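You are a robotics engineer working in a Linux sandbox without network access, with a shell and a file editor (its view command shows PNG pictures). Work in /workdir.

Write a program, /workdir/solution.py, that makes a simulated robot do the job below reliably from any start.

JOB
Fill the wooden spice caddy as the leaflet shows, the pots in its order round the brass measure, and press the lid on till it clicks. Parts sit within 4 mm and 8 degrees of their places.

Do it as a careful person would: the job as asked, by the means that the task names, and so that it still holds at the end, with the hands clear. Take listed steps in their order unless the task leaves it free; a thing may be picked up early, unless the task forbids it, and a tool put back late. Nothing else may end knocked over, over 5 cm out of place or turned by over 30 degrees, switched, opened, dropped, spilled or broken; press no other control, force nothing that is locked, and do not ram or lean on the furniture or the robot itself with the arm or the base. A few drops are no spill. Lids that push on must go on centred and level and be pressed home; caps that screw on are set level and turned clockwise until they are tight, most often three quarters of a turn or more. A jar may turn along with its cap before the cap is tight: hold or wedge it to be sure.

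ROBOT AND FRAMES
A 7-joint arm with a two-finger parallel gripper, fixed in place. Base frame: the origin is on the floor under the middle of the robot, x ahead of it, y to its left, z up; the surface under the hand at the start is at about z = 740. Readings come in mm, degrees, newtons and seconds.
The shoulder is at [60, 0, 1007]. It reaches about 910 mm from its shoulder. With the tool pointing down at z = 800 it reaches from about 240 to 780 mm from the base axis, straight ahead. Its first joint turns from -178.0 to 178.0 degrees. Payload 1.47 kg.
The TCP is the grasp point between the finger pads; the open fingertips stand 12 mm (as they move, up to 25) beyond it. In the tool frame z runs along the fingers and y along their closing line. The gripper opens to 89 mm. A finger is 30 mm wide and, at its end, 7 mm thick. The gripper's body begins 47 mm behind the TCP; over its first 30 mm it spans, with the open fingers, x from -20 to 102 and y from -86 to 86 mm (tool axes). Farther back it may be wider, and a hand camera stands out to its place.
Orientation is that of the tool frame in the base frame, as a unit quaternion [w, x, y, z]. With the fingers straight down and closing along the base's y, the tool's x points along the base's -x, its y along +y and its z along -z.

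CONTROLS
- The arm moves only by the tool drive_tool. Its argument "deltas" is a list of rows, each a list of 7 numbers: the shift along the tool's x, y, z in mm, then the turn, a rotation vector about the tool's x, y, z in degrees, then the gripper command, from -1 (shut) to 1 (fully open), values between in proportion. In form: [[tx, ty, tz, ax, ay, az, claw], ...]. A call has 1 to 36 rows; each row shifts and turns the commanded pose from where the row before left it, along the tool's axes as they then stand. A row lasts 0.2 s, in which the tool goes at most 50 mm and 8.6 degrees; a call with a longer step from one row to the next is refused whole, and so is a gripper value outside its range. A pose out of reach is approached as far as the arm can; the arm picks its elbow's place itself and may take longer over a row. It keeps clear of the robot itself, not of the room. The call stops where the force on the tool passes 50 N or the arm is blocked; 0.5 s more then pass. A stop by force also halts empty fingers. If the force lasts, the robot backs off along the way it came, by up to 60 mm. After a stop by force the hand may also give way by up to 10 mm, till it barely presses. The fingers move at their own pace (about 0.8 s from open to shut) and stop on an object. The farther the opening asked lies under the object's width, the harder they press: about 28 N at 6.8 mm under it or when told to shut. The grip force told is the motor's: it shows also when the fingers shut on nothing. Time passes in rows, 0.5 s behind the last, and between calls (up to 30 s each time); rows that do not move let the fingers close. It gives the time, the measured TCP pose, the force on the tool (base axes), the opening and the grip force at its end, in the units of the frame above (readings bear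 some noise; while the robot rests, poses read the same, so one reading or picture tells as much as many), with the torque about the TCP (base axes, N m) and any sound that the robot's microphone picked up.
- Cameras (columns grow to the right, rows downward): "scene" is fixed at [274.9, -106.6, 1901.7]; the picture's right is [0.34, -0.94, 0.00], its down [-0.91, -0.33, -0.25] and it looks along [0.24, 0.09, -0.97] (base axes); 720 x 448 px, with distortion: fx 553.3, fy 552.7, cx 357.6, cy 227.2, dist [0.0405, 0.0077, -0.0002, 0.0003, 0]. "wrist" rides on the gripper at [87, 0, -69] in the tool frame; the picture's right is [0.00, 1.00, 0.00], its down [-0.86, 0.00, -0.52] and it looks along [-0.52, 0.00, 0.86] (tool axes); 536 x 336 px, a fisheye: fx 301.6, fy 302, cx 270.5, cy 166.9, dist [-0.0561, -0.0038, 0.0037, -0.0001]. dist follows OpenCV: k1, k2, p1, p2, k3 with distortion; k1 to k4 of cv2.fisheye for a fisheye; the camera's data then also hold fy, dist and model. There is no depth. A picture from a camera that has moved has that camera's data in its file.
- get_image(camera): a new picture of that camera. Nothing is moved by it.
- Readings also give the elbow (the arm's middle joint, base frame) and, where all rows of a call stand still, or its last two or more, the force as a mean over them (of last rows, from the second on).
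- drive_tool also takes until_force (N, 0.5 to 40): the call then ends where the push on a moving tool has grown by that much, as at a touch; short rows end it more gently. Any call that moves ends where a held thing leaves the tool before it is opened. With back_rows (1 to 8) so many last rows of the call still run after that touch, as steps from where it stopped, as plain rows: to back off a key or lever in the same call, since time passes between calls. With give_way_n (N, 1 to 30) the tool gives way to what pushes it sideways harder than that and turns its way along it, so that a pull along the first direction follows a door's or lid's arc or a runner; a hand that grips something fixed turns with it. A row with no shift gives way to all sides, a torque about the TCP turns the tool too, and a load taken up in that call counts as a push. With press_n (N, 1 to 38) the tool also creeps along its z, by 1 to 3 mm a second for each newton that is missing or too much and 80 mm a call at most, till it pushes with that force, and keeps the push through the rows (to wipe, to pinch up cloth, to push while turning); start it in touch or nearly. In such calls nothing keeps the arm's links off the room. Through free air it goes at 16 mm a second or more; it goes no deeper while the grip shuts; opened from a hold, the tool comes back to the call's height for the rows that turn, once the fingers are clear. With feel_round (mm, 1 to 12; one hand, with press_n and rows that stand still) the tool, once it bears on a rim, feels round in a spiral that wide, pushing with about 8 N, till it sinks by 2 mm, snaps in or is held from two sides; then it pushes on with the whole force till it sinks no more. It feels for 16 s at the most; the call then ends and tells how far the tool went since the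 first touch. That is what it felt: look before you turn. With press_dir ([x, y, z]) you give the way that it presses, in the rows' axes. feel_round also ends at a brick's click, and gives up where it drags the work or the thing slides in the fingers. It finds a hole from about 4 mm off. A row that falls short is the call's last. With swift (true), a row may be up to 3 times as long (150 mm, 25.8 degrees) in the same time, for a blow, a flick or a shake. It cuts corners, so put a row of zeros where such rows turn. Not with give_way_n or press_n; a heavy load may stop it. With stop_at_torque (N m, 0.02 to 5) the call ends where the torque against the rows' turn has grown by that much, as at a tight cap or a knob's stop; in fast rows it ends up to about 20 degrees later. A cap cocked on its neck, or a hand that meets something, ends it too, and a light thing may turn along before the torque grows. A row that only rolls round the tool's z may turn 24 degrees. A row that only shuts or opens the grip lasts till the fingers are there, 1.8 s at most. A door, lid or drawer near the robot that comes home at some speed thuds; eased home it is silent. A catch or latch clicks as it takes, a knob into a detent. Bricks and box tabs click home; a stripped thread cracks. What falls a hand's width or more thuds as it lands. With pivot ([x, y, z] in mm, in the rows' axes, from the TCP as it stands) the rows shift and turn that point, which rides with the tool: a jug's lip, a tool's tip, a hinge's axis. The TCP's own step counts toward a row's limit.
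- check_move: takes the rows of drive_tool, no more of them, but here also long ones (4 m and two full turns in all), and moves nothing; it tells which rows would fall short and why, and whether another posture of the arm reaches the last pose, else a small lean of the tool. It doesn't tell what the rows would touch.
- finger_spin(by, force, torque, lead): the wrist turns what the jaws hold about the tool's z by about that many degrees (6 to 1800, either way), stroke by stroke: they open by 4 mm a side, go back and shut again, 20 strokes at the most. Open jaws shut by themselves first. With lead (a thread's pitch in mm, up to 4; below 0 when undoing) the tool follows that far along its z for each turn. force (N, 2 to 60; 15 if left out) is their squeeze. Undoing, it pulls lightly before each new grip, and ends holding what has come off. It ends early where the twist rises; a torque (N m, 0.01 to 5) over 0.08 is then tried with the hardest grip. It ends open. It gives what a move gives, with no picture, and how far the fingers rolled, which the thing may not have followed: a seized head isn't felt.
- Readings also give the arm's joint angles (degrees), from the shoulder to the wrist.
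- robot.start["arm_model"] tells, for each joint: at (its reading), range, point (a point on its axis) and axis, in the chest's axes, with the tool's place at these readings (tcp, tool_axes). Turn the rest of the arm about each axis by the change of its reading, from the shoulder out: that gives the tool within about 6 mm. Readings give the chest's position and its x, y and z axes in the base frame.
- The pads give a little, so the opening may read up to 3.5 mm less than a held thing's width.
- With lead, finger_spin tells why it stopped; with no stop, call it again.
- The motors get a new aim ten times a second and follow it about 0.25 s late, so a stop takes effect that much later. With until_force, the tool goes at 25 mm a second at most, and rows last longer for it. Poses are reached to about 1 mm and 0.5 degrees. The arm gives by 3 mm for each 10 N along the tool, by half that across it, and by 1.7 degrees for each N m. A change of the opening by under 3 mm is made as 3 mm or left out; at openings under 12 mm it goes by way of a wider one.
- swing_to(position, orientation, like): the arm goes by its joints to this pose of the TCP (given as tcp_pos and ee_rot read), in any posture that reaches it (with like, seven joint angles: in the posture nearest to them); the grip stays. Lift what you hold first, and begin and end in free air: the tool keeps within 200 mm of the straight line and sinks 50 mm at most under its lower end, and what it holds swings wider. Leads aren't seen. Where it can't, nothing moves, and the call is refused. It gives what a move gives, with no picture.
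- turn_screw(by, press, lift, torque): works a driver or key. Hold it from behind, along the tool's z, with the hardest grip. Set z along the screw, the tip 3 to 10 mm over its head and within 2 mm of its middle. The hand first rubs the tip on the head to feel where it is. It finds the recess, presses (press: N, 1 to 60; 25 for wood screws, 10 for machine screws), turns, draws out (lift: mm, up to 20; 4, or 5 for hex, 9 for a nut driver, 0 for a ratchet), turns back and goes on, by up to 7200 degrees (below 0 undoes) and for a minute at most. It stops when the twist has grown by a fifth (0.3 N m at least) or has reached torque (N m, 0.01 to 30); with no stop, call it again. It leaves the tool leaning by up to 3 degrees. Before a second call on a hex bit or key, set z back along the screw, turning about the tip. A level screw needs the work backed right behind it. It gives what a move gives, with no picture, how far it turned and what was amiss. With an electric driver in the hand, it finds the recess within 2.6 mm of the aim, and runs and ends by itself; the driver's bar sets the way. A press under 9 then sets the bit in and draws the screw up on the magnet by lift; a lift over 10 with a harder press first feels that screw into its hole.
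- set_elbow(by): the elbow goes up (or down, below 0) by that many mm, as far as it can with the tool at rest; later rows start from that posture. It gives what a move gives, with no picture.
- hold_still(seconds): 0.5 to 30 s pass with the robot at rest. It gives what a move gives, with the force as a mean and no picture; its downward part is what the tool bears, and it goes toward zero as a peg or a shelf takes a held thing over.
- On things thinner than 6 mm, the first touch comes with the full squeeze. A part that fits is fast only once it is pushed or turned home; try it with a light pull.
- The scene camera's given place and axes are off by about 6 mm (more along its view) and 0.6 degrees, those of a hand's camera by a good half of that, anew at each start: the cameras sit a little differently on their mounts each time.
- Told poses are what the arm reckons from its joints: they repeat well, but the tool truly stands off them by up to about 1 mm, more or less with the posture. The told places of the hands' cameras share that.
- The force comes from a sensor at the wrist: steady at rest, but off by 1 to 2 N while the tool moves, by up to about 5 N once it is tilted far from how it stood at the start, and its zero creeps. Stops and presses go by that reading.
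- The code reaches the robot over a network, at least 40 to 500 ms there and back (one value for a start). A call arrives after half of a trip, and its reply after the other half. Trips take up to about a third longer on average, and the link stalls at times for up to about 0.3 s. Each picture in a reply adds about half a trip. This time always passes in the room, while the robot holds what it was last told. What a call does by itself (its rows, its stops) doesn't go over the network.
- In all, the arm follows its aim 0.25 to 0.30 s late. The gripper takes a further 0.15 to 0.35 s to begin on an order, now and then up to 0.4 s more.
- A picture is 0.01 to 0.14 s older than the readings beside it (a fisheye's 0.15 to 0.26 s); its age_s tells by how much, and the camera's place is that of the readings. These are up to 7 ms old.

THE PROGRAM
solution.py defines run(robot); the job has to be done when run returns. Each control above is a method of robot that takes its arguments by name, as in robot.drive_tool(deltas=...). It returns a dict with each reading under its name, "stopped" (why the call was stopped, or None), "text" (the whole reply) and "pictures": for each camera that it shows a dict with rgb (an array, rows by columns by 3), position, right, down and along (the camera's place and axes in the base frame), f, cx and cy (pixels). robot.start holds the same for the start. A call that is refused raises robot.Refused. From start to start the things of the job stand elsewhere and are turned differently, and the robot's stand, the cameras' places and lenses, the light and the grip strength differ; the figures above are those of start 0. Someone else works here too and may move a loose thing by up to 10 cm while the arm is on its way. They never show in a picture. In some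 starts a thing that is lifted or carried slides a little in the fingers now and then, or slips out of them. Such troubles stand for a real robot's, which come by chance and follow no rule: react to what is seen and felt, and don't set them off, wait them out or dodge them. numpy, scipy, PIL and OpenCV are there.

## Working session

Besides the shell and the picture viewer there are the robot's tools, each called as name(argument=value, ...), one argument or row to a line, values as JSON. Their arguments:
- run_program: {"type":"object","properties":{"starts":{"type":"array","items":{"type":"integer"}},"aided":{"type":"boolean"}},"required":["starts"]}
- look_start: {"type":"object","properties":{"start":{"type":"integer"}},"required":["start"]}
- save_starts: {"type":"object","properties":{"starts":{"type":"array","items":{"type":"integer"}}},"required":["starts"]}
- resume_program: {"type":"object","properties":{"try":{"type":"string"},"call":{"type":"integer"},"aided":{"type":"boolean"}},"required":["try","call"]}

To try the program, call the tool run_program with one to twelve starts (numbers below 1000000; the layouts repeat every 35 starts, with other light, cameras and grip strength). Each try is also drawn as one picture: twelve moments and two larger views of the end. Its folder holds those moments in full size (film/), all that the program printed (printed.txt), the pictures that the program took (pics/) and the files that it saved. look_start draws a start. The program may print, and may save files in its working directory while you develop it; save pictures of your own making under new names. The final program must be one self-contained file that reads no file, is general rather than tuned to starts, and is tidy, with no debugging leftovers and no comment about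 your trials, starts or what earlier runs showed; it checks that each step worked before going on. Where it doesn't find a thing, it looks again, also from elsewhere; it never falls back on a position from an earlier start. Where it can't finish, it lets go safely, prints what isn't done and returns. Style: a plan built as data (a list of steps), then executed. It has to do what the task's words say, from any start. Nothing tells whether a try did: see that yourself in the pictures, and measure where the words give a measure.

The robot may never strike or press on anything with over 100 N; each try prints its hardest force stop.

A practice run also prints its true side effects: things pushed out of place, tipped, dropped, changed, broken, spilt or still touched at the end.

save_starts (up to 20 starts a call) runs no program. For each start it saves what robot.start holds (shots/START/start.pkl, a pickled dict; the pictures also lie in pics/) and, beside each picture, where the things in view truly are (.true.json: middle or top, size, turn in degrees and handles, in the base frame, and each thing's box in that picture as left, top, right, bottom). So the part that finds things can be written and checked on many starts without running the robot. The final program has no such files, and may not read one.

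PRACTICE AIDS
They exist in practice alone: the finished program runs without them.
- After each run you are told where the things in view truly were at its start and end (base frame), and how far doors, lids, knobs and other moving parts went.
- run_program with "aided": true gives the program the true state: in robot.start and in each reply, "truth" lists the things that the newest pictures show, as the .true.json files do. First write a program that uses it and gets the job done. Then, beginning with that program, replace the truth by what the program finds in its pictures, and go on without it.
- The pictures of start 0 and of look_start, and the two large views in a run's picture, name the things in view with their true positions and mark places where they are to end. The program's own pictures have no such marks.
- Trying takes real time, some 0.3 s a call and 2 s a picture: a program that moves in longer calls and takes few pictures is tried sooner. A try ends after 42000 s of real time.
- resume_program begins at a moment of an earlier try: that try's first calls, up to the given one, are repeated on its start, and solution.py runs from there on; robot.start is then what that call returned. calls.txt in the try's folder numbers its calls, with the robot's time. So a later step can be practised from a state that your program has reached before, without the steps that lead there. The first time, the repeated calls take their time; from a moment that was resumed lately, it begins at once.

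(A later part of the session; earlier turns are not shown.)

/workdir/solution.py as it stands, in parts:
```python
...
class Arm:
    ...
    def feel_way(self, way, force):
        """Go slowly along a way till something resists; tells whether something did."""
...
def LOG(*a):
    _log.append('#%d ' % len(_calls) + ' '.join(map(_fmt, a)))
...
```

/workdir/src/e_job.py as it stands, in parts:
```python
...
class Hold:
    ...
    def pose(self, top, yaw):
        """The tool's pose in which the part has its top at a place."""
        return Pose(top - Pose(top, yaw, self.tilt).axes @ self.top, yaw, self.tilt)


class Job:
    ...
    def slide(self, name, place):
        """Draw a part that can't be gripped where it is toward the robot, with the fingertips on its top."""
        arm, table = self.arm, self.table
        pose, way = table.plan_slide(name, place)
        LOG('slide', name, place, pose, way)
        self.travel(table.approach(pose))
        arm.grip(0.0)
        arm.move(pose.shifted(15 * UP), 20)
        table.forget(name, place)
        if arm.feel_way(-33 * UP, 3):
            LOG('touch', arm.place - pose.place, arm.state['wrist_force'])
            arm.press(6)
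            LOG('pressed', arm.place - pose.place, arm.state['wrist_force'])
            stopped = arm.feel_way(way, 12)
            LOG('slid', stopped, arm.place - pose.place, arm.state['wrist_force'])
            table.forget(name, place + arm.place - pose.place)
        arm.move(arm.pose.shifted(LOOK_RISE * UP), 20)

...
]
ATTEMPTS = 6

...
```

run_program(
  starts=[1,9,18,13],
)

```text
start 1: the program ran to its end; ended at 515 s after 251 calls; force stops 0; side effects: none; picture: runs/030_start1/film.png
truly, at the start (base frame, mm): round wooden spice caddy middle [597.0, 110.0, 757.0], turned -90.0 degrees; yellow turmeric pot middle [523.0, 335.0, 761.0], turned -177.0 degrees; red chilli pot middle [587.0, 312.0, 761.0], turned 0.0 degrees; white salt pot middle [869.0, 322.0, 761.0], turned -156.0 degrees; green fennel pot middle [786.0, 337.0, 761.0], turned 47.0 degrees; black mustard pot middle [404.0, 91.0, 761.0], turned -107.0 degrees; beige coriander pot middle [374.0, 181.0, 761.0], turned 158.0 degrees; brown cumin pot middle [674.0, 307.0, 761.0], turned 111.0 degrees; brass measure middle [418.0, -137.0, 760.0], turned -12.0 degrees; wooden window lid middle [651.0, -136.0, 777.0], turned 89.0 degrees
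truly, at the end (base frame, mm): round wooden spice caddy middle [597.0, 110.0, 757.0], turned -90.0 degrees; yellow turmeric pot middle [525.0, 112.0, 781.0], turned 45.0 degrees; red chilli pot middle [552.0, 55.0, 781.0], turned -24.0 degrees; white salt pot middle [612.0, 40.0, 781.0], turned -144.0 degrees; green fennel pot middle [661.0, 78.0, 781.0], turned 70.0 degrees; black mustard pot middle [662.0, 141.0, 781.0], turned -119.0 degrees; beige coriander pot middle [614.0, 181.0, 781.0], turned 146.0 degrees; brown cumin pot middle [553.0, 168.0, 781.0], turned 103.0 degrees; brass measure middle [597.0, 110.0, 780.0], turned 20.0 degrees; wooden window lid middle [598.0, 110.0, 804.0], turned 114.0 degrees; spice caddy leaflet middle [884.0, 50.0, 873.0], turned -90.0 degrees
The caddy is filled and its lid has clicked home.

start 9: the program ran to its end; ended at 559 s after 281 calls; force stops 0; side effects: none; picture: runs/030_start9/film.png
truly, at the start (base frame, mm): round wooden spice caddy middle [636.0, -326.0, 757.0], turned -82.0 degrees; yellow turmeric pot middle [521.0, -11.0, 761.0], turned -74.0 degrees; red chilli pot middle [715.0, 37.0, 761.0], turned -89.0 degrees; white salt pot middle [876.0, -49.0, 761.0], turned -127.0 degrees; green fennel pot middle [714.0, -133.0, 761.0], turned -26.0 degrees; black mustard pot middle [500.0, -137.0, 761.0], turned -48.0 degrees; beige coriander pot middle [619.0, -21.0, 761.0], turned 46.0 degrees; brown cumin pot middle [394.0, -62.0, 761.0], turned -31.0 degrees; brass measure middle [454.0, -383.0, 760.0], turned 154.0 degrees; wooden window lid middle [588.0, -628.0, 777.0], turned 10.0 degrees; blue guide ring middle [545.0, 180.0, 745.0], turned -134.0 degrees; white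 studded wheel middle [635.0, 180.0, 747.0], turned 141.0 degrees; white studded wheel middle [555.0, 270.0, 747.0], turned 107.0 degrees; black spacer middle [640.0, 270.0, 745.0], turned 158.0 degrees; red guide ring middle [730.0, 170.0, 745.0], turned 90.0 degrees; docker axle middle [605.0, 380.0, 848.0], turned -90.0 degrees
truly, at the end (base frame, mm): round wooden spice caddy middle [636.0, -326.0, 757.0], turned -82.0 degrees; yellow turmeric pot middle [565.0, -337.0, 781.0], turned -140.0 degrees; red chilli pot middle [598.0, -389.0, 781.0], turned -127.0 degrees; white salt pot middle [660.0, -394.0, 781.0], turned -101.0 degrees; green fennel pot middle [703.0, -347.0, 781.0], turned -58.0 degrees; black mustard pot middle [696.0, -287.0, 781.0], turned -55.0 degrees; beige coriander pot middle [642.0, -255.0, 781.0], turned 94.0 degrees; brown cumin pot middle [583.0, -277.0, 781.0], turned -38.0 degrees; brass measure middle [636.0, -327.0, 780.0], turned 173.0 degrees; wooden window lid middle [636.0, -326.0, 804.0], turned 31.0 degrees; spice caddy leaflet middle [877.0, -326.0, 873.0], turned -91.0 degrees
seat the measure: the fingers missed the measure
seat the measure: the measure stands differently than planned for
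The caddy is filled and its lid has clicked home.

start 18: the program ran to its end; ended at 494 s after 248 calls; force stops 0; side effects: none; picture: runs/030_start18/film.png
truly, at the start (base frame, mm): round wooden spice caddy middle [625.0, 20.0, 757.0], turned -90.0 degrees; yellow turmeric pot middle [479.0, 353.0, 761.0], turned 87.0 degrees; red chilli pot middle [455.0, 101.0, 761.0], turned 86.0 degrees; white salt pot middle [636.0, 224.0, 761.0], turned 56.0 degrees; green fennel pot middle [741.0, 228.0, 761.0], turned -104.0 degrees; black mustard pot middle [436.0, 284.0, 761.0], turned -6.0 degrees; beige coriander pot middle [519.0, 252.0, 761.0], turned 40.0 degrees; brown cumin pot middle [848.0, 272.0, 761.0], turned 48.0 degrees; brass measure middle [438.0, -92.0, 760.0], turned 61.0 degrees; wooden window lid middle [659.0, -227.0, 777.0], turned 90.0 degrees
truly, at the end (base frame, mm): round wooden spice caddy middle [625.0, 20.0, 757.0], turned -90.0 degrees; yellow turmeric pot middle [552.0, 20.0, 781.0], turned -91.0 degrees; red chilli pot middle [579.0, -36.0, 781.0], turned 68.0 degrees; white salt pot middle [640.0, -49.0, 781.0], turned 35.0 degrees; green fennel pot middle [690.0, -10.0, 781.0], turned -173.0 degrees; black mustard pot middle [689.0, 52.0, 781.0], turned -43.0 degrees; beige coriander pot middle [640.0, 91.0, 781.0], turned 20.0 degrees; brown cumin pot middle [579.0, 77.0, 781.0], turned 68.0 degrees; brass measure middle [624.0, 20.0, 780.0], turned 77.0 degrees; wooden window lid middle [625.0, 20.0, 804.0], turned 113.0 degrees; spice caddy leaflet middle [884.0, 0.0, 873.0], turned -90.0 degrees
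The caddy is filled and its lid has clicked home.

start 13: the program ran to its end; ended at 674 s after 332 calls; force stops 0; side effects: none; picture: runs/030_start13/film.png
truly, at the start (base frame, mm): round wooden spice caddy middle [643.0, -15.0, 757.0], turned -87.0 degrees; yellow turmeric pot middle [549.0, 244.0, 761.0], turned 26.0 degrees; red chilli pot middle [443.0, 264.0, 761.0], turned 88.0 degrees; white salt pot middle [868.0, 309.0, 761.0], turned -54.0 degrees; green fennel pot middle [376.0, 340.0, 761.0], turned -78.0 degrees; black mustard pot middle [426.0, 102.0, 761.0], turned -60.0 degrees; beige coriander pot middle [639.0, 196.0, 761.0], turned 106.0 degrees; brown cumin pot middle [647.0, 326.0, 761.0], turned 42.0 degrees; brass measure middle [417.0, -40.0, 760.0], turned -6.0 degrees; wooden window lid middle [505.0, -332.0, 777.0], turned -46.0 degrees
truly, at the end (base frame, mm): round wooden spice caddy middle [643.0, -15.0, 757.0], turned -87.0 degrees; yellow turmeric pot middle [571.0, -17.0, 781.0], turned -22.0 degrees; red chilli pot middle [601.0, -72.0, 781.0], turned 42.0 degrees; white salt pot middle [662.0, -83.0, 781.0], turned -72.0 degrees; green fennel pot middle [710.0, -42.0, 781.0], turned -173.0 degrees; black mustard pot middle [705.0, 20.0, 781.0], turned -74.0 degrees; beige coriander pot middle [656.0, 57.0, 781.0], turned 93.0 degrees; brown cumin pot middle [596.0, 40.0, 781.0], turned 18.0 degrees; brass measure middle [643.0, -14.0, 780.0], turned -14.0 degrees; wooden window lid middle [643.0, -14.0, 804.0], turned -10.0 degrees; spice caddy leaflet middle [877.0, -33.0, 873.0], turned -91.0 degrees
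seat the measure: the measure stands differently than planned for
seat the measure: a move was stopped in row 10: the held thing left the tool
seat the measure: the measure can't be reached
seat the measure: a move was stopped in row 7: the held thing left the tool
The caddy is filled and its lid has clicked home.
```

```bash
cd /workdir; for s in 1 9 18 13; do echo "== $s"; grep -E "slide|touch|pressed|slid|SETBACK|right|drop|found|STOP|spot measure" runs/030_start$s/log.txt | cut -c1-190; done | head -150
```

```text
== 1
#30 drop yellow [570.   418.   781.92]
#40 found yellow ([570.57 421.43 763.  ] 270 90) 0.54
#40 slide yellow [570.57 421.43 763.  ] ([579.67 428.94 812.93] 39.54 20) [-53.99 -44.56  -0.  ]
#44 touch [0.33 0.16 0.37] (0.00 0.10 0.60)
#45 pressed [1.43 0.16 0.27] (-0.40 -1.10 5.90)
#46 slid False [-52.97 -43.84  -4.63] (-0.20 -0.10 0.00)
#57 found yellow ([555.14 389.71 763.  ] 270 90) 0.55
#57 right yellow (([555.14 370.62 775.29] -90.00 -30.00) ([537.12 402.51 781.14] 40.15 55.00) 46.00 8.00 [546.   410.   781.92])
#79 found yellow ([547.14 411.43 761.  ] 0 0) 0.70
#81 spot measure True [ 418.   -136.    779.92] [ 417.8  -137.26  779.91] 0.59
== 9
#32 drop beige [650.   -48.   781.52]
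#43 found beige ([ 598.75 -392.65  776.07] 108.07 164.84) 0.42
#47 found beige ([649.71 -46.57 763.  ] 222 90) 0.41
#47 slide beige [649.71 -46.57 763.  ] ([661.48 -47.5  812.93] -4.52 20) [-69.78   5.51  -0.  ]
#51 touch [ 0.52 -0.2  -0.33] (-0.20 0.10 -0.20)
#52 pressed [ 1.82 -0.9  -0.23] (-1.80 -0.90 5.90)
#53 slid False [-68.68   5.2   -4.13] (-0.10 0.00 -0.30)
#64 found beige ([611.43 -59.43 763.  ] 222 90) 0.49
#64 right beige (([603.97 -66.14 773.03] 42.00 45) ([623.05 -60.76 776.29] -6.16 -30.00) 46.00 8.00 [616.   -60.   781.52])
#85 found beige ([622.86 -60.57 761.  ] 0 0) 0.67
#87 spot measure True [ 456.   -384.    779.52] [ 454.88 -382.8   779.51] 0.57
#92 SETBACK seat the measure the fingers missed the measure
#96 spot measure True [ 454.88 -382.8   779.51] [ 378.4  -322.67  779.47] 0.68
#96 SETBACK seat the measure the measure stands differently than planned for
#98 spot measure True [ 378.4  -322.67  779.47] [ 377.82 -322.6   779.52] 0.59
== 18
#30 drop yellow [630.   330.   782.55]
#40 found yellow ([629.14 335.43 763.  ] 264 90) 0.52
#40 slide yellow [629.14 335.43 763.  ] ([639.31 341.42 812.93] 30.51 20) [-60.31 -35.54  -0.  ]
#44 touch [ 0.89 -0.02  0.27] (0.20 0.20 0.80)
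#45 pressed [2.19 0.28 0.17] (-0.60 -1.80 5.70)
#46 slid False [-59.21 -34.42  -3.83] (0.30 -0.10 0.40)
#57 found yellow ([620.29 319.43 763.  ] 264 90) 0.54
#57 right yellow (([619.24 309.45 773.03] 84.00 45) ([616.4  336.11 776.29] 120.51 -30.00) 46.00 8.00 [620.   330.   782.55])
#78 found yellow ([615.43 336.   761.  ] 0 0) 0.64
#80 spot measure True [438.   -90.   780.55] [437.09 -92.07 780.57] 0.63
== 13
#30 drop yellow [560.   266.   782.41]
#41 found yellow ([556.   266.57 763.  ] 258 90) 0.58
#41 slide yellow [556.   266.57 763.  ] ([566.39 272.16 812.93] 28.26 20) [-61.66 -33.14  -0.  ]
#45 touch [0.61 0.04 1.77] (0.20 0.30 0.80)
#46 pressed [ 2.11 -0.26  1.87] (0.00 -0.80 5.90)
#47 slid False [-61.19 -32.16  -2.53] (0.40 0.00 0.10)
#58 found yellow ([535.43 240.57 763.  ] 258 90) 0.59
#58 right yellow (([532.76 227.99 769.  ] 78.00 65) ([553.99 257.78 776.86] -2.14 -25.00) 46.00 8.00 [548.   258.   782.41])
#79 found yellow ([546.57 258.57 761.  ] 0 0) 0.73
#81 spot measure True [422.81  -5.59 780.41] [418.09 -38.   780.4 ] 0.70
#81 SETBACK seat the measure the measure stands differently than planned for
#83 spot measure True [418.09 -38.   780.4 ] [418.44 -38.41 780.42] 0.68
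#90 STOP stopped in row 10: the held thing left the tool; the commanded pose is now the measured one
#90 SETBACK seat the measure a move was stopped in row 10: the held thing left the tool
#104 found measure ([604.15 -17.36 794.  ] -14.29 0.00) 0.66
#104 SETBACK seat the measure the measure can't be reached
#116 found measure ([604.24 -17.78 793.96] 11.64 0.04) 0.66
#116 right measure (([604.24 -17.78 809.51] 11.64 0) ([478.    32.   779.55] 4.38 0.00) 32.00 8.00 [478.    32.   780.41])
#136 found measure ([478.    33.43 760.  ] 0 0) 0.95
#140 spot measure True [479.    33.43 780.41] [478.55  34.17 780.41] 0.69
#146 STOP stopped in row 7: the held thing left the tool; the commanded pose is now the measured one
#146 SETBACK seat the measure a move was stopped in row 7: the held thing left the tool
#156 found measure ([479.86  35.37 760.  ] 0 0) 0.96
#158 spot measure True [480.86  35.37 780.41] [480.62  35.27 780.41] 0.70
```

```bash
cd /workdir; ls viz | head -80 | tr '\n' ' '; python3 -m pyflakes --version
```

```text
a.png b.png m1.png m2.png 
python3.13: No module named pyflakes
```

```bash
cd /workdir; sed -i 's/^ATTEMPTS = 6/ATTEMPTS = 8/' src/e_job.py; python3 - <<'E'
f='src/e_job.py'; s=open(f).read()
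a='''            stopped = arm.feel_way(way, 12)
            LOG('slid', stopped, arm.place - pose.place, arm.state['wrist_force'])
'''
b='''            arm.feel_way(way, 12)
            LOG('slid', arm.place - pose.place, arm.state['wrist_force'])
'''
assert a in s; open(f,'w').write(s.replace(a,b))
E
python3 dev/build.py; python3 - <<'E'
import ast,re,collections
s=open('/workdir/solution.py').read(); t=ast.parse(s)
defs=set()
for n in ast.walk(t):
    if isinstance(n,(ast.FunctionDef,ast.ClassDef)): defs.add(n.name)
    if isinstance(n,ast.Name) and isinstance(n.ctx,ast.Store): defs.add(n.id)
    if isinstance(n,ast.Attribute) and isinstance(n.ctx,ast.Store): defs.add(n.attr)
    if isinstance(n,ast.alias): defs.add(n.name.split('.')[0])
uses=collections.Counter()
for n in ast.walk(t):
    if isinstance(n,ast.Name) and isinstance(n.ctx,ast.Load): uses[n.id]+=1
    if isinstance(n,ast.Attribute) and isinstance(n.ctx,ast.Load): uses[n.attr]+=1
print('unused',[d for d in defs if not uses[d]])
# unused locals / params per function
for f in ast.walk(t):
    if isinstance(f,ast.FunctionDef):
        st={n.id for n in ast.walk(f) if isinstance(n,ast.Name) and isinstance(n.ctx,ast.Store)}|{a.arg for a in f.args.args}
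        ld={n.id for n in ast.walk(f) if isinstance(n,ast.Name) and isinstance(n.ctx,ast.Load)}
        u=st-ld-{'_','self'}
        if u: print(f.name,u)
import builtins
print('undefined',{n.id for n in ast.walk(t) if isinstance(n,ast.Name) and isinstance(n.ctx,ast.Load)}-defs-set(dir(builtins))-{a.arg for n in ast.walk(t) if isinstance(n,ast.arguments) for a in n.args+[x for x in (n.kwarg,n.vararg) if x]})
print(max(map(len,s.splitlines())),len(s.splitlines()),'LOG' in s, 'open(' in s)
E
sed -n '/def search/,/def gather/p;/def slide/,/def insert/p' solution.py
```

```text
unused ['_', 'run', '__init__', 'numpy']
undefined {'np', 'setback', 'refusal'}
119 1631 False False
    def search(self, name):
        """Find a part where it was last seen, or else anywhere, and stand it on the table if it has fallen."""
        table = self.table
        for _ in range(6):
            place = table.last_seen.get(name, table.caddy.top)
            views = self.look_over(place, 380 if name == "lid" else 330)
            rest = (self.identify(name, views, Grid(place, 250, 250, 2.0))
                    or self.identify(name, views + self.look_round(table.caddy.top[1]), ROOM))
            if rest is None:
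                raise Setback(f"{title(name)} was not found")
            if rest.stands(SHAPES[name]):
                return
            table.forget(name, rest.middle)
            move = table.plan_righting(name, rest)
            if move is None:
                self.slide(name, rest.middle)
            else:
                self.right(name, move)
        raise Setback(f"{title(name)} could not be stood up")

    def gather(self):
    def slide(self, name, place):
        """Draw a part that can't be gripped where it is toward the robot, with the fingertips on its top."""
        arm, table = self.arm, self.table
        pose, way = table.plan_slide(name, place)
        self.travel(table.approach(pose))
        arm.grip(0.0)
        arm.move(pose.shifted(15 * UP), 20)
        table.forget(name, place)
        if arm.feel_way(-33 * UP, 3):
            arm.press(6)
            arm.feel_way(way, 12)
            table.forget(name, place + arm.place - pose.place)
        arm.move(arm.pose.shifted(LOOK_RISE * UP), 20)

    def shift(self, name, away=0.0):
        """Bring a loose part nearer: to a free spot, after any neighbour that is in the way, or else by sliding it."""
        table = self.table
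        goals = table.free_spots(name, table.loose[name], away)[:4]
        for goal in goals:
            grasp = table.plan_grasp(name, goal, 65)
            if grasp is not None:
                self.pick(name, grasp)
                self.put_down(goal, grasp.place_yaw)
                return
        for other in sorted(table.loose, key=lambda other: apart(table.loose[other], table.loose[name]))[1:5]:
            if not away and any(table.plan_grasp(name, goal, 65, (other,)) for goal in goals):
                self.shift(other, 100.0)
                return
        self.slide(name, table.loose[name])
        self.search(name)

    def right(self, name, move):
        """Stand a fallen part on the table, or lay it so that this can be done next."""
        self.travel(self.table.approach(move.pick))
        self.close_on(name, move.pick, move.width, move.play)
        self.hold = Hold(name, move.width, (move.spot - move.down.place) @ move.down.axes, move.down.tilt)
        self.arm.move(move.pick.shifted(LOOK_RISE * UP), 20)
        self.put_down(move.spot, move.down.yaw)
        self.table.forget(name, move.spot)

    def take(self, name):
        """Pick a part up so that it can be seated; returns the yaw for seating it."""
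        table = self.table
        for most_tilt in (20, 30, 30, 30, 30):
            grasp = table.plan_grasp(name, table.caddy.seat(name), most_tilt)
            if grasp is not None:
                self.pick(name, grasp)
                return grasp.place_yaw
            self.shift(name)
        raise Setback(f"no grasp takes {title(name)} to its place")

    def insert(self, yaw):
```

```bash
cd /workdir; cp -r src src_v7; cp solution.py solution_v7.py; md5sum solution.py
```

```text
c031c9cff418452b44971cc4499bfaa4  solution.py
```

run_program(
  starts=[2100,2101,2102,2103,2104,2105,2106,2107,2108,2109,2110,2111],
)

```text
start 2100: the program ran to its end; ended at 562 s after 281 calls; force stops 0; side effects: none; picture: runs/031_start2100/film.png
truly, at the start (base frame, mm): round wooden spice caddy middle [646.0, -7.0, 757.0], turned -86.0 degrees; yellow turmeric pot middle [786.0, 342.0, 761.0], turned 13.0 degrees; red chilli pot middle [347.0, 250.0, 761.0], turned -86.0 degrees; white salt pot middle [724.0, 170.0, 761.0], turned -53.0 degrees; green fennel pot middle [692.0, 329.0, 761.0], turned -34.0 degrees; black mustard pot middle [587.0, 157.0, 761.0], turned 62.0 degrees; beige coriander pot middle [455.0, 273.0, 761.0], turned 22.0 degrees; brown cumin pot middle [594.0, 326.0, 761.0], turned -131.0 degrees; brass measure middle [459.0, -11.0, 760.0], turned -170.0 degrees; wooden window lid middle [588.0, -334.0, 777.0], turned -59.0 degrees; blue guide ring middle [545.0, 480.0, 745.0], turned -134.0 degrees; white studded wheel middle [555.0, 570.0, 747.0], turned 107.0 degrees; white studded wheel middle [635.0, 480.0, 747.0], turned 141.0 degrees
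truly, at the end (base frame, mm): round wooden spice caddy middle [646.0, -7.0, 757.0], turned -86.0 degrees; yellow turmeric pot middle [574.0, -12.0, 781.0], turned -88.0 degrees; red chilli pot middle [604.0, -66.0, 781.0], turned -135.0 degrees; white salt pot middle [666.0, -75.0, 781.0], turned -80.0 degrees; green fennel pot middle [712.0, -32.0, 781.0], turned -112.0 degrees; black mustard pot middle [708.0, 30.0, 781.0], turned 48.0 degrees; beige coriander pot middle [655.0, 64.0, 781.0], turned -6.0 degrees; brown cumin pot middle [596.0, 47.0, 781.0], turned -103.0 degrees; brass measure middle [646.0, -8.0, 780.0], turned 171.0 degrees; wooden window lid middle [646.0, -7.0, 803.0], turned -27.0 degrees; spice caddy leaflet middle [877.0, -5.0, 873.0], turned -91.0 degrees
seat the measure: a move was stopped in row 9: the held thing left the tool
seat the brown pot: a move was stopped in row 7: the held thing left the tool
seat the brown pot: a move was stopped in row 18: the held thing left the tool
The caddy is filled and its lid has clicked home.

start 2101: the program ran to its end; ended at 444 s after 233 calls; force stops 0; side effects: none; picture: runs/031_start2101/film.png
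truly, at the start (base frame, mm): round wooden spice caddy middle [597.0, 110.0, 757.0], turned -90.0 degrees; yellow turmeric pot middle [523.0, 335.0, 761.0], turned -177.0 degrees; red chilli pot middle [587.0, 312.0, 761.0], turned 0.0 degrees; white salt pot middle [869.0, 322.0, 761.0], turned -156.0 degrees; green fennel pot middle [786.0, 337.0, 761.0], turned 47.0 degrees; black mustard pot middle [404.0, 91.0, 761.0], turned -107.0 degrees; beige coriander pot middle [374.0, 181.0, 761.0], turned 158.0 degrees; brown cumin pot middle [674.0, 307.0, 761.0], turned 111.0 degrees; brass measure middle [418.0, -137.0, 760.0], turned -12.0 degrees; wooden window lid middle [651.0, -136.0, 777.0], turned 89.0 degrees; blue guide ring middle [545.0, 530.0, 745.0], turned -134.0 degrees; white studded wheel middle [635.0, 530.0, 747.0], turned 141.0 degrees
truly, at the end (base frame, mm): round wooden spice caddy middle [597.0, 110.0, 757.0], turned -90.0 degrees; yellow turmeric pot middle [524.0, 110.0, 781.0], turned -140.0 degrees; red chilli pot middle [551.0, 54.0, 781.0], turned -25.0 degrees; white salt pot middle [612.0, 40.0, 781.0], turned -177.0 degrees; green fennel pot middle [661.0, 78.0, 781.0], turned 70.0 degrees; black mustard pot middle [661.0, 140.0, 781.0], turned -118.0 degrees; beige coriander pot middle [613.0, 180.0, 781.0], turned 133.0 degrees; brown cumin pot middle [552.0, 166.0, 781.0], turned 103.0 degrees; brass measure middle [596.0, 109.0, 780.0], turned 19.0 degrees; wooden window lid middle [597.0, 110.0, 804.0], turned 113.0 degrees; spice caddy leaflet middle [884.0, 50.0, 873.0], turned -90.0 degrees
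seat the beige pot: a move was stopped in row 11: the held thing left the tool
The caddy is filled and its lid has clicked home.

start 2102: the program ran to its end; ended at 312 s after 179 calls; force stops 0; side effects: none; picture: runs/031_start2102/film.png
truly, at the start (base frame, mm): round wooden spice caddy middle [652.0, -1.0, 757.0], turned -93.0 degrees; yellow turmeric pot middle [542.0, 323.0, 761.0], turned -110.0 degrees; red chilli pot middle [479.0, 83.0, 761.0], turned 166.0 degrees; white salt pot middle [727.0, 203.0, 761.0], turned 106.0 degrees; green fennel pot middle [809.0, 248.0, 761.0], turned -162.0 degrees; black mustard pot middle [572.0, 166.0, 761.0], turned 111.0 degrees; beige coriander pot middle [415.0, -1.0, 761.0], turned 98.0 degrees; brown cumin pot middle [645.0, 203.0, 761.0], turned -179.0 degrees; brass measure middle [443.0, -111.0, 760.0], turned 29.0 degrees; wooden window lid middle [594.0, -330.0, 777.0], turned -102.0 degrees; blue guide ring middle [545.0, 430.0, 745.0], turned -134.0 degrees; white studded wheel middle [635.0, 430.0, 747.0], turned 141.0 degrees
truly, at the end (base frame, mm): round wooden spice caddy middle [652.0, -1.0, 757.0], turned -93.0 degrees; yellow turmeric pot middle [580.0, 3.0, 781.0], turned -68.0 degrees; red chilli pot middle [604.0, -54.0, 781.0], turned 148.0 degrees; white salt pot middle [663.0, -71.0, 781.0], turned 87.0 degrees; green fennel pot middle [714.0, -34.0, 781.0], turned -134.0 degrees; black mustard pot middle [717.0, 28.0, 781.0], turned 91.0 degrees; beige coriander pot middle [670.0, 69.0, 781.0], turned 106.0 degrees; brown cumin pot middle [609.0, 58.0, 781.0], turned 168.0 degrees; brass measure middle [651.0, -1.0, 780.0], turned 43.0 degrees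; wooden window lid middle [651.0, -1.0, 804.0], turned -70.0 degrees; spice caddy leaflet middle [884.0, -50.0, 873.0], turned -90.0 degrees
The caddy is filled and its lid has clicked home.

start 2103: the program ran to its end; ended at 328 s after 186 calls; force stops 0; side effects: none; picture: runs/031_start2103/film.png
truly, at the start (base frame, mm): round wooden spice caddy middle [700.0, -51.0, 757.0], turned -97.0 degrees; yellow turmeric pot middle [563.0, 207.0, 761.0], turned -33.0 degrees; red chilli pot middle [726.0, 139.0, 761.0], turned 117.0 degrees; white salt pot middle [873.0, 258.0, 761.0], turned -130.0 degrees; green fennel pot middle [716.0, 239.0, 761.0], turned 64.0 degrees; black mustard pot middle [440.0, 21.0, 761.0], turned -105.0 degrees; beige coriander pot middle [651.0, 150.0, 761.0], turned -169.0 degrees; brown cumin pot middle [435.0, -86.0, 761.0], turned -175.0 degrees; brass measure middle [565.0, -216.0, 760.0], turned -58.0 degrees; wooden window lid middle [709.0, -386.0, 777.0], turned 179.0 degrees
truly, at the end (base frame, mm): round wooden spice caddy middle [700.0, -51.0, 757.0], turned -97.0 degrees; yellow turmeric pot middle [628.0, -44.0, 781.0], turned 16.0 degrees; red chilli pot middle [648.0, -102.0, 781.0], turned 95.0 degrees; white salt pot middle [707.0, -123.0, 781.0], turned -159.0 degrees; green fennel pot middle [760.0, -90.0, 781.0], turned -13.0 degrees; black mustard pot middle [768.0, -28.0, 781.0], turned -115.0 degrees; beige coriander pot middle [724.0, 16.0, 781.0], turned 179.0 degrees; brown cumin pot middle [662.0, 9.0, 781.0], turned -161.0 degrees; brass measure middle [701.0, -53.0, 780.0], turned -40.0 degrees; wooden window lid middle [700.0, -52.0, 804.0], turned -155.0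 degrees; spice caddy leaflet middle [934.0, -100.0, 873.0], turned -90.0 degrees
The caddy is filled and its lid has clicked home.

start 2104: the program ran to its end; ended at 367 s after 209 calls; force stops 0; side effects: none; picture: runs/031_start2104/film.png
truly, at the start (base frame, mm): round wooden spice caddy middle [675.0, 20.0, 757.0], turned -90.0 degrees; yellow turmeric pot middle [641.0, 355.0, 761.0], turned -59.0 degrees; red chilli pot middle [446.0, 283.0, 761.0], turned -36.0 degrees; white salt pot middle [822.0, 259.0, 761.0], turned -96.0 degrees; green fennel pot middle [733.0, 176.0, 761.0], turned 6.0 degrees; black mustard pot middle [514.0, 91.0, 761.0], turned -23.0 degrees; beige coriander pot middle [570.0, 224.0, 761.0], turned -178.0 degrees; brown cumin pot middle [731.0, 333.0, 761.0], turned -26.0 degrees; brass measure middle [528.0, -18.0, 760.0], turned -26.0 degrees; wooden window lid middle [601.0, -247.0, 777.0], turned -71.0 degrees
truly, at the end (base frame, mm): round wooden spice caddy middle [675.0, 20.0, 757.0], turned -90.0 degrees; yellow turmeric pot middle [604.0, 20.0, 781.0], turned -14.0 degrees; red chilli pot middle [631.0, -36.0, 781.0], turned -76.0 degrees; white salt pot middle [692.0, -49.0, 781.0], turned -114.0 degrees; green fennel pot middle [741.0, -11.0, 781.0], turned -59.0 degrees; black mustard pot middle [740.0, 52.0, 781.0], turned -35.0 degrees; beige coriander pot middle [691.0, 91.0, 781.0], turned 167.0 degrees; brown cumin pot middle [631.0, 77.0, 781.0], turned -45.0 degrees; brass measure middle [676.0, 21.0, 780.0], turned -16.0 degrees; wooden window lid middle [675.0, 20.0, 804.0], turned -45.0 degrees; spice caddy leaflet middle [915.0, -72.0, 873.0], turned -88.0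 degrees
seat the measure: the fingers missed the measure
seat the measure: the measure is not where it was seen
The caddy is filled and its lid has clicked home.

start 2105: the program ran to its end; ended at 584 s after 303 calls; force stops 0; side effects: none; picture: runs/031_start2105/film.png
truly, at the start (base frame, mm): round wooden spice caddy middle [694.0, 7.0, 757.0], turned -84.0 degrees; yellow turmeric pot middle [610.0, 182.0, 761.0], turned 164.0 degrees; red chilli pot middle [504.0, 153.0, 761.0], turned 175.0 degrees; white salt pot middle [825.0, 283.0, 761.0], turned -118.0 degrees; green fennel pot middle [719.0, 230.0, 761.0], turned 7.0 degrees; black mustard pot middle [473.0, -72.0, 761.0], turned 71.0 degrees; beige coriander pot middle [658.0, 338.0, 761.0], turned 4.0 degrees; brown cumin pot middle [593.0, 257.0, 761.0], turned 157.0 degrees; brass measure middle [469.0, -179.0, 760.0], turned -49.0 degrees; wooden window lid middle [692.0, -287.0, 777.0], turned 89.0 degrees; blue guide ring middle [595.0, 480.0, 745.0], turned -134.0 degrees
truly, at the end (base frame, mm): round wooden spice caddy middle [694.0, 7.0, 757.0], turned -84.0 degrees; yellow turmeric pot middle [622.0, 0.0, 781.0], turned 76.0 degrees; red chilli pot middle [654.0, -53.0, 781.0], turned 150.0 degrees; white salt pot middle [717.0, -60.0, 781.0], turned -112.0 degrees; green fennel pot middle [761.0, -16.0, 781.0], turned -58.0 degrees; black mustard pot middle [755.0, 46.0, 781.0], turned 85.0 degrees; beige coriander pot middle [702.0, 79.0, 781.0], turned -18.0 degrees; brown cumin pot middle [643.0, 59.0, 781.0], turned 116.0 degrees; brass measure middle [694.0, 7.0, 780.0], turned 55.0 degrees; wooden window lid middle [694.0, 7.0, 804.0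], turned 115.0 degrees; spice caddy leaflet middle [934.0, 0.0, 873.0], turned -90.0 degrees
seat the measure: a move was stopped in row 6: the held thing left the tool
seat the measure: a move was stopped in row 9: the held thing left the tool
seat the measure: a move was stopped in row 7: the held thing left the tool
seat the measure: a move was stopped in row 5: the held thing left the tool
seat the white pot: a move was stopped in row 7: the held thing left the tool
The caddy is filled and its lid has clicked home.

start 2106: the program ran to its end; ended at 337 s after 188 calls; force stops 0; side effects: none; picture: runs/031_start2106/film.png
truly, at the start (base frame, mm): round wooden spice caddy middle [675.0, 70.0, 757.0], turned -90.0 degrees; yellow turmeric pot middle [580.0, 323.0, 761.0], turned 2.0 degrees; red chilli pot middle [534.0, 231.0, 761.0], turned -148.0 degrees; white salt pot middle [665.0, 357.0, 761.0], turned -153.0 degrees; green fennel pot middle [699.0, 245.0, 761.0], turned 43.0 degrees; black mustard pot middle [459.0, 76.0, 761.0], turned 14.0 degrees; beige coriander pot middle [489.0, 406.0, 761.0], turned 20.0 degrees; brown cumin pot middle [823.0, 346.0, 761.0], turned 169.0 degrees; brass measure middle [499.0, -7.0, 760.0], turned -173.0 degrees; wooden window lid middle [613.0, -218.0, 777.0], turned -175.0 degrees
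truly, at the end (base frame, mm): round wooden spice caddy middle [675.0, 70.0, 757.0], turned -90.0 degrees; yellow turmeric pot middle [604.0, 71.0, 781.0], turned 48.0 degrees; red chilli pot middle [631.0, 15.0, 781.0], turned -173.0 degrees; white salt pot middle [691.0, 1.0, 781.0], turned 177.0 degrees; green fennel pot middle [740.0, 40.0, 781.0], turned 71.0 degrees; black mustard pot middle [740.0, 103.0, 781.0], turned 7.0 degrees; beige coriander pot middle [692.0, 141.0, 781.0], turned -11.0 degrees; brown cumin pot middle [631.0, 127.0, 781.0], turned 157.0 degrees; brass measure middle [676.0, 70.0, 780.0], turned -167.0 degrees; wooden window lid middle [675.0, 70.0, 804.0], turned -147.0 degrees; spice caddy leaflet middle [928.0, 32.0, 873.0], turned -90.0 degrees
The caddy is filled and its lid has clicked home.

start 2107: the program ran to its end; ended at 376 s after 203 calls; force stops 0; side effects: none; picture: runs/031_start2107/film.png
truly, at the start (base frame, mm): round wooden spice caddy middle [615.0, -382.0, 757.0], turned -91.0 degrees; yellow turmeric pot middle [739.0, -120.0, 761.0], turned 153.0 degrees; red chilli pot middle [447.0, -402.0, 761.0], turned -100.0 degrees; white salt pot middle [873.0, -93.0, 761.0], turned -74.0 degrees; green fennel pot middle [736.0, -13.0, 761.0], turned -38.0 degrees; black mustard pot middle [414.0, -276.0, 761.0], turned -158.0 degrees; beige coriander pot middle [691.0, -219.0, 761.0], turned 113.0 degrees; brown cumin pot middle [533.0, -138.0, 761.0], turned 52.0 degrees; brass measure middle [410.0, -485.0, 760.0], turned -41.0 degrees; wooden window lid middle [606.0, -667.0, 777.0], turned 60.0 degrees; blue guide ring middle [545.0, 80.0, 745.0], turned -134.0 degrees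; white studded wheel middle [635.0, 80.0, 747.0], turned 141.0 degrees; white studded wheel middle [555.0, 170.0, 747.0], turned 107.0 degrees; black spacer middle [640.0, 170.0, 745.0], turned 158.0 degrees; red guide ring middle [730.0, 70.0, 745.0], turned 90.0 degrees; beech handle middle [715.0, 165.0, 776.0], turned 90.0 degrees
truly, at the end (base frame, mm): round wooden spice caddy middle [615.0, -382.0, 757.0], turned -91.0 degrees; yellow turmeric pot middle [544.0, -382.0, 781.0], turned 85.0 degrees; red chilli pot middle [570.0, -438.0, 781.0], turned -94.0 degrees; white salt pot middle [630.0, -453.0, 781.0], turned -71.0 degrees; green fennel pot middle [679.0, -414.0, 781.0], turned -91.0 degrees; black mustard pot middle [681.0, -352.0, 781.0], turned -149.0 degrees; beige coriander pot middle [633.0, -312.0, 781.0], turned 104.0 degrees; brown cumin pot middle [572.0, -326.0, 781.0], turned 41.0 degrees; brass measure middle [616.0, -383.0, 780.0], turned -21.0 degrees; wooden window lid middle [615.0, -382.0, 804.0], turned 76.0 degrees; spice caddy leaflet middle [884.0, -400.0, 873.0], turned -90.0 degrees
The caddy is filled and its lid has clicked home.

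start 2108: the program ran to its end; ended at 334 s after 193 calls; force stops 0; side effects: none; picture: runs/031_start2108/film.png
truly, at the start (base frame, mm): round wooden spice caddy middle [639.0, 8.0, 757.0], turned -100.0 degrees; yellow turmeric pot middle [619.0, 204.0, 761.0], turned -126.0 degrees; red chilli pot middle [469.0, 327.0, 761.0], turned 150.0 degrees; white salt pot middle [742.0, 339.0, 761.0], turned -12.0 degrees; green fennel pot middle [709.0, 216.0, 761.0], turned -21.0 degrees; black mustard pot middle [476.0, 189.0, 761.0], turned 87.0 degrees; beige coriander pot middle [412.0, -48.0, 761.0], turned -159.0 degrees; brown cumin pot middle [391.0, 43.0, 761.0], turned 113.0 degrees; brass measure middle [370.0, 119.0, 760.0], turned 64.0 degrees; wooden window lid middle [568.0, -334.0, 777.0], turned -3.0 degrees; spice caddy leaflet middle [884.0, 0.0, 873.0], turned -90.0 degrees
truly, at the end (base frame, mm): round wooden spice caddy middle [639.0, 8.0, 757.0], turned -100.0 degrees; yellow turmeric pot middle [568.0, 21.0, 781.0], turned -79.0 degrees; red chilli pot middle [584.0, -39.0, 781.0], turned 107.0 degrees; white salt pot middle [641.0, -64.0, 781.0], turned -45.0 degrees; green fennel pot middle [697.0, -34.0, 781.0], turned -1.0 degrees; black mustard pot middle [708.0, 28.0, 781.0], turned 55.0 degrees; beige coriander pot middle [666.0, 75.0, 781.0], turned -147.0 degrees; brown cumin pot middle [604.0, 72.0, 781.0], turned 113.0 degrees; brass measure middle [638.0, 9.0, 780.0], turned 43.0 degrees; wooden window lid middle [639.0, 8.0, 803.0], turned 30.0 degrees; spice caddy leaflet middle [884.0, 0.0, 873.0], turned -90.0 degrees
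seat the beige pot: a move was stopped in row 5: the held thing left the tool
The caddy is filled and its lid has clicked home.

start 2109: the program ran to its end; ended at 389 s after 203 calls; force stops 0; side effects: none; picture: runs/031_start2109/film.png
truly, at the start (base frame, mm): round wooden spice caddy middle [636.0, -326.0, 757.0], turned -82.0 degrees; yellow turmeric pot middle [521.0, -11.0, 761.0], turned -74.0 degrees; red chilli pot middle [715.0, 37.0, 761.0], turned -89.0 degrees; white salt pot middle [876.0, -49.0, 761.0], turned -127.0 degrees; green fennel pot middle [714.0, -133.0, 761.0], turned -26.0 degrees; black mustard pot middle [500.0, -137.0, 761.0], turned -48.0 degrees; beige coriander pot middle [619.0, -21.0, 761.0], turned 46.0 degrees; brown cumin pot middle [394.0, -62.0, 761.0], turned -31.0 degrees; brass measure middle [454.0, -383.0, 760.0], turned 154.0 degrees; wooden window lid middle [588.0, -628.0, 777.0], turned 10.0 degrees; blue guide ring middle [545.0, 180.0, 745.0], turned -134.0 degrees; white studded wheel middle [635.0, 180.0, 747.0], turned 141.0 degrees; white studded wheel middle [555.0, 270.0, 747.0], turned 107.0 degrees; black spacer middle [640.0, 270.0, 745.0], turned 158.0 degrees; red guide ring middle [730.0, 170.0, 745.0], turned 90.0 degrees; beech handle middle [715.0, 265.0, 776.0], turned 90.0 degrees
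truly, at the end (base frame, mm): round wooden spice caddy middle [636.0, -326.0, 757.0], turned -82.0 degrees; yellow turmeric pot middle [563.0, -335.0, 781.0], turned -141.0 degrees; red chilli pot middle [599.0, -387.0, 781.0], turned -127.0 degrees; white salt pot middle [660.0, -393.0, 781.0], turned -92.0 degrees; green fennel pot middle [703.0, -347.0, 781.0], turned -58.0 degrees; black mustard pot middle [695.0, -286.0, 781.0], turned -52.0 degrees; beige coriander pot middle [642.0, -254.0, 781.0], turned 24.0 degrees; brown cumin pot middle [584.0, -275.0, 781.0], turned -38.0 degrees; brass measure middle [635.0, -326.0, 780.0], turned 169.0 degrees; wooden window lid middle [636.0, -326.0, 804.0], turned 34.0 degrees; spice caddy leaflet middle [877.0, -326.0, 873.0], turned -91.0 degrees
The caddy is filled and its lid has clicked home.

start 2110: the program ran to its end; ended at 329 s after 186 calls; force stops 0; side effects: none; picture: runs/031_start2110/film.png
truly, at the start (base frame, mm): round wooden spice caddy middle [709.0, -34.0, 757.0], turned -90.0 degrees; yellow turmeric pot middle [736.0, 160.0, 761.0], turned 111.0 degrees; red chilli pot middle [497.0, 94.0, 761.0], turned -83.0 degrees; white salt pot middle [844.0, 236.0, 761.0], turned 93.0 degrees; green fennel pot middle [569.0, 304.0, 761.0], turned -1.0 degrees; black mustard pot middle [436.0, -36.0, 761.0], turned -165.0 degrees; beige coriander pot middle [663.0, 265.0, 761.0], turned -75.0 degrees; brown cumin pot middle [616.0, 160.0, 761.0], turned 103.0 degrees; brass measure middle [526.0, -92.0, 760.0], turned -165.0 degrees; wooden window lid middle [696.0, -309.0, 777.0], turned 95.0 degrees
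truly, at the end (base frame, mm): round wooden spice caddy middle [709.0, -34.0, 757.0], turned -90.0 degrees; yellow turmeric pot middle [635.0, -33.0, 781.0], turned 26.0 degrees; red chilli pot middle [663.0, -89.0, 781.0], turned -103.0 degrees; white salt pot middle [723.0, -103.0, 781.0], turned 72.0 degrees; green fennel pot middle [773.0, -65.0, 781.0], turned -82.0 degrees; black mustard pot middle [772.0, -3.0, 781.0], turned -159.0 degrees; beige coriander pot middle [724.0, 36.0, 781.0], turned -96.0 degrees; brown cumin pot middle [663.0, 23.0, 781.0], turned 89.0 degrees; brass measure middle [708.0, -34.0, 780.0], turned -155.0 degrees; wooden window lid middle [708.0, -34.0, 804.0], turned 116.0 degrees; spice caddy leaflet middle [934.0, -50.0, 873.0], turned -90.0 degrees
The caddy is filled and its lid has clicked home.

start 2111: the program ran to its end; ended at 564 s after 273 calls; force stops 0; side effects: none; picture: runs/031_start2111/film.png
truly, at the start (base frame, mm): round wooden spice caddy middle [699.0, -236.0, 757.0], turned -90.0 degrees; yellow turmeric pot middle [618.0, -29.0, 761.0], turned 127.0 degrees; red chilli pot middle [463.0, 41.0, 761.0], turned 86.0 degrees; white salt pot middle [719.0, 30.0, 761.0], turned 123.0 degrees; green fennel pot middle [457.0, -117.0, 761.0], turned 18.0 degrees; black mustard pot middle [846.0, 45.0, 761.0], turned -134.0 degrees; beige coriander pot middle [760.0, 137.0, 761.0], turned -70.0 degrees; brown cumin pot middle [545.0, 81.0, 761.0], turned -64.0 degrees; brass measure middle [497.0, -446.0, 760.0], turned 168.0 degrees; wooden window lid middle [667.0, -489.0, 777.0], turned -90.0 degrees
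truly, at the end (base frame, mm): round wooden spice caddy middle [699.0, -236.0, 757.0], turned -90.0 degrees; yellow turmeric pot middle [625.0, -236.0, 781.0], turned 53.0 degrees; red chilli pot middle [652.0, -292.0, 781.0], turned 55.0 degrees; white salt pot middle [714.0, -306.0, 781.0], turned 119.0 degrees; green fennel pot middle [763.0, -267.0, 781.0], turned -36.0 degrees; black mustard pot middle [762.0, -205.0, 781.0], turned -154.0 degrees; beige coriander pot middle [715.0, -166.0, 781.0], turned -95.0 degrees; brown cumin pot middle [655.0, -180.0, 781.0], turned 172.0 degrees; brass measure middle [698.0, -236.0, 780.0], turned -166.0 degrees; wooden window lid middle [699.0, -236.0, 804.0], turned -68.0 degrees; spice caddy leaflet middle [926.0, -228.0, 873.0], turned -92.0 degrees
seat the green pot: a move was stopped in row 6: the held thing left the tool
seat the green pot: the fingers met something on the way to the green pot
seat the green pot: the green pot stands differently than planned for
seat the brown pot: a move was stopped in row 8: the held thing left the tool
The caddy is filled and its lid has clicked home.
```

```bash
cd /workdir; ls runs/031_start2105 runs/031_start2105/film | head -40 | tr '\n' ' '; sed -n 15,140p runs/031_start2105/calls.txt | cut -c1-170 | grep -vE "get_image" | head -90
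```

```text
runs/031_start2105: calls.txt film film.png pics printed.txt solution.py  runs/031_start2105/film: 00_0s.png 01_26s.png 02_61s.png 03_92s.png 04_121s.png 05_152s.png 06_196s.png 07_248s.png 08_311s.png 09_386s.png 10_479s.png 11_584s.png 15 25.8 s drive_tool
17 29.9 s drive_tool
19 42.4 s drive_tool
21 44.5 s drive_tool
22 45.5 s drive_tool
23 49.5 s drive_tool
24 51.0 s drive_tool
26 52.9 s drive_tool
27 55.5 s hold_still
28 57.4 s drive_tool
29 59.0 s drive_tool
31 60.9 s drive_tool
33 65.1 s drive_tool
35 69.5 s drive_tool
37 76.8 s drive_tool
38 78.3 s drive_tool
39 79.3 s drive_tool
40 83.2 s drive_tool
41 84.9 s drive_tool
42 87.0 s drive_tool
43 88.0 s drive_tool
44 91.6 s drive_tool
45 94.2 s hold_still
46 96.0 s drive_tool
47 98.1 s drive_tool
48 100.3 s swing_to
49 102.2 s drive_tool
51 104.0 s drive_tool
53 108.5 s drive_tool
55 112.9 s drive_tool
57 120.8 s drive_tool
58 122.5 s drive_tool
59 123.5 s drive_tool
60 127.3 s drive_tool
61 129.5 s drive_tool
62 131.2 s drive_tool
63 133.9 s hold_still
64 134.9 s drive_tool
65 136.8 s drive_tool
66 138.9 s drive_tool
67 142.8 s swing_to
68 144.6 s drive_tool
70 147.2 s drive_tool
72 152.2 s drive_tool
74 156.6 s drive_tool
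76 164.1 s drive_tool
77 165.8 s drive_tool
78 166.8 s drive_tool
79 170.6 s drive_tool
80 172.1 s drive_tool
81 173.5 s drive_tool
82 176.3 s hold_still
83 177.5 s drive_tool
84 179.4 s drive_tool
85 184.4 s drive_tool
87 186.3 s drive_tool
89 191.9 s drive_tool
91 196.4 s drive_tool
93 204.2 s drive_tool
94 205.6 s drive_tool
95 206.7 s drive_tool
96 210.5 s drive_tool
97 212.5 s drive_tool
98 214.6 s drive_tool
99 215.6 s drive_tool
100 221.7 s drive_tool
101 228.3 s drive_tool
102 229.6 s drive_tool
103 231.6 s drive_tool
104 233.1 s drive_tool
105 234.3 s drive_tool
106 236.6 s drive_tool
107 239.2 s swing_to
108 241.1 s drive_tool
110 242.9 s drive_tool
112 248.4 s drive_tool
114 252.8 s drive_tool
116 256.2 s drive_tool
118 258.1 s drive_tool
119 259.2 s drive_tool
120 263.0 s drive_tool
121 265.0 s drive_tool
123 267.3 s drive_tool
124 271.2 s drive_tool
126 273.3 s drive_tool
127 276.0 s drive_tool
128 277.3 s drive_tool
129 279.4 s drive_tool
130 281.1 s drive_tool
132 284.4 s drive_tool
```

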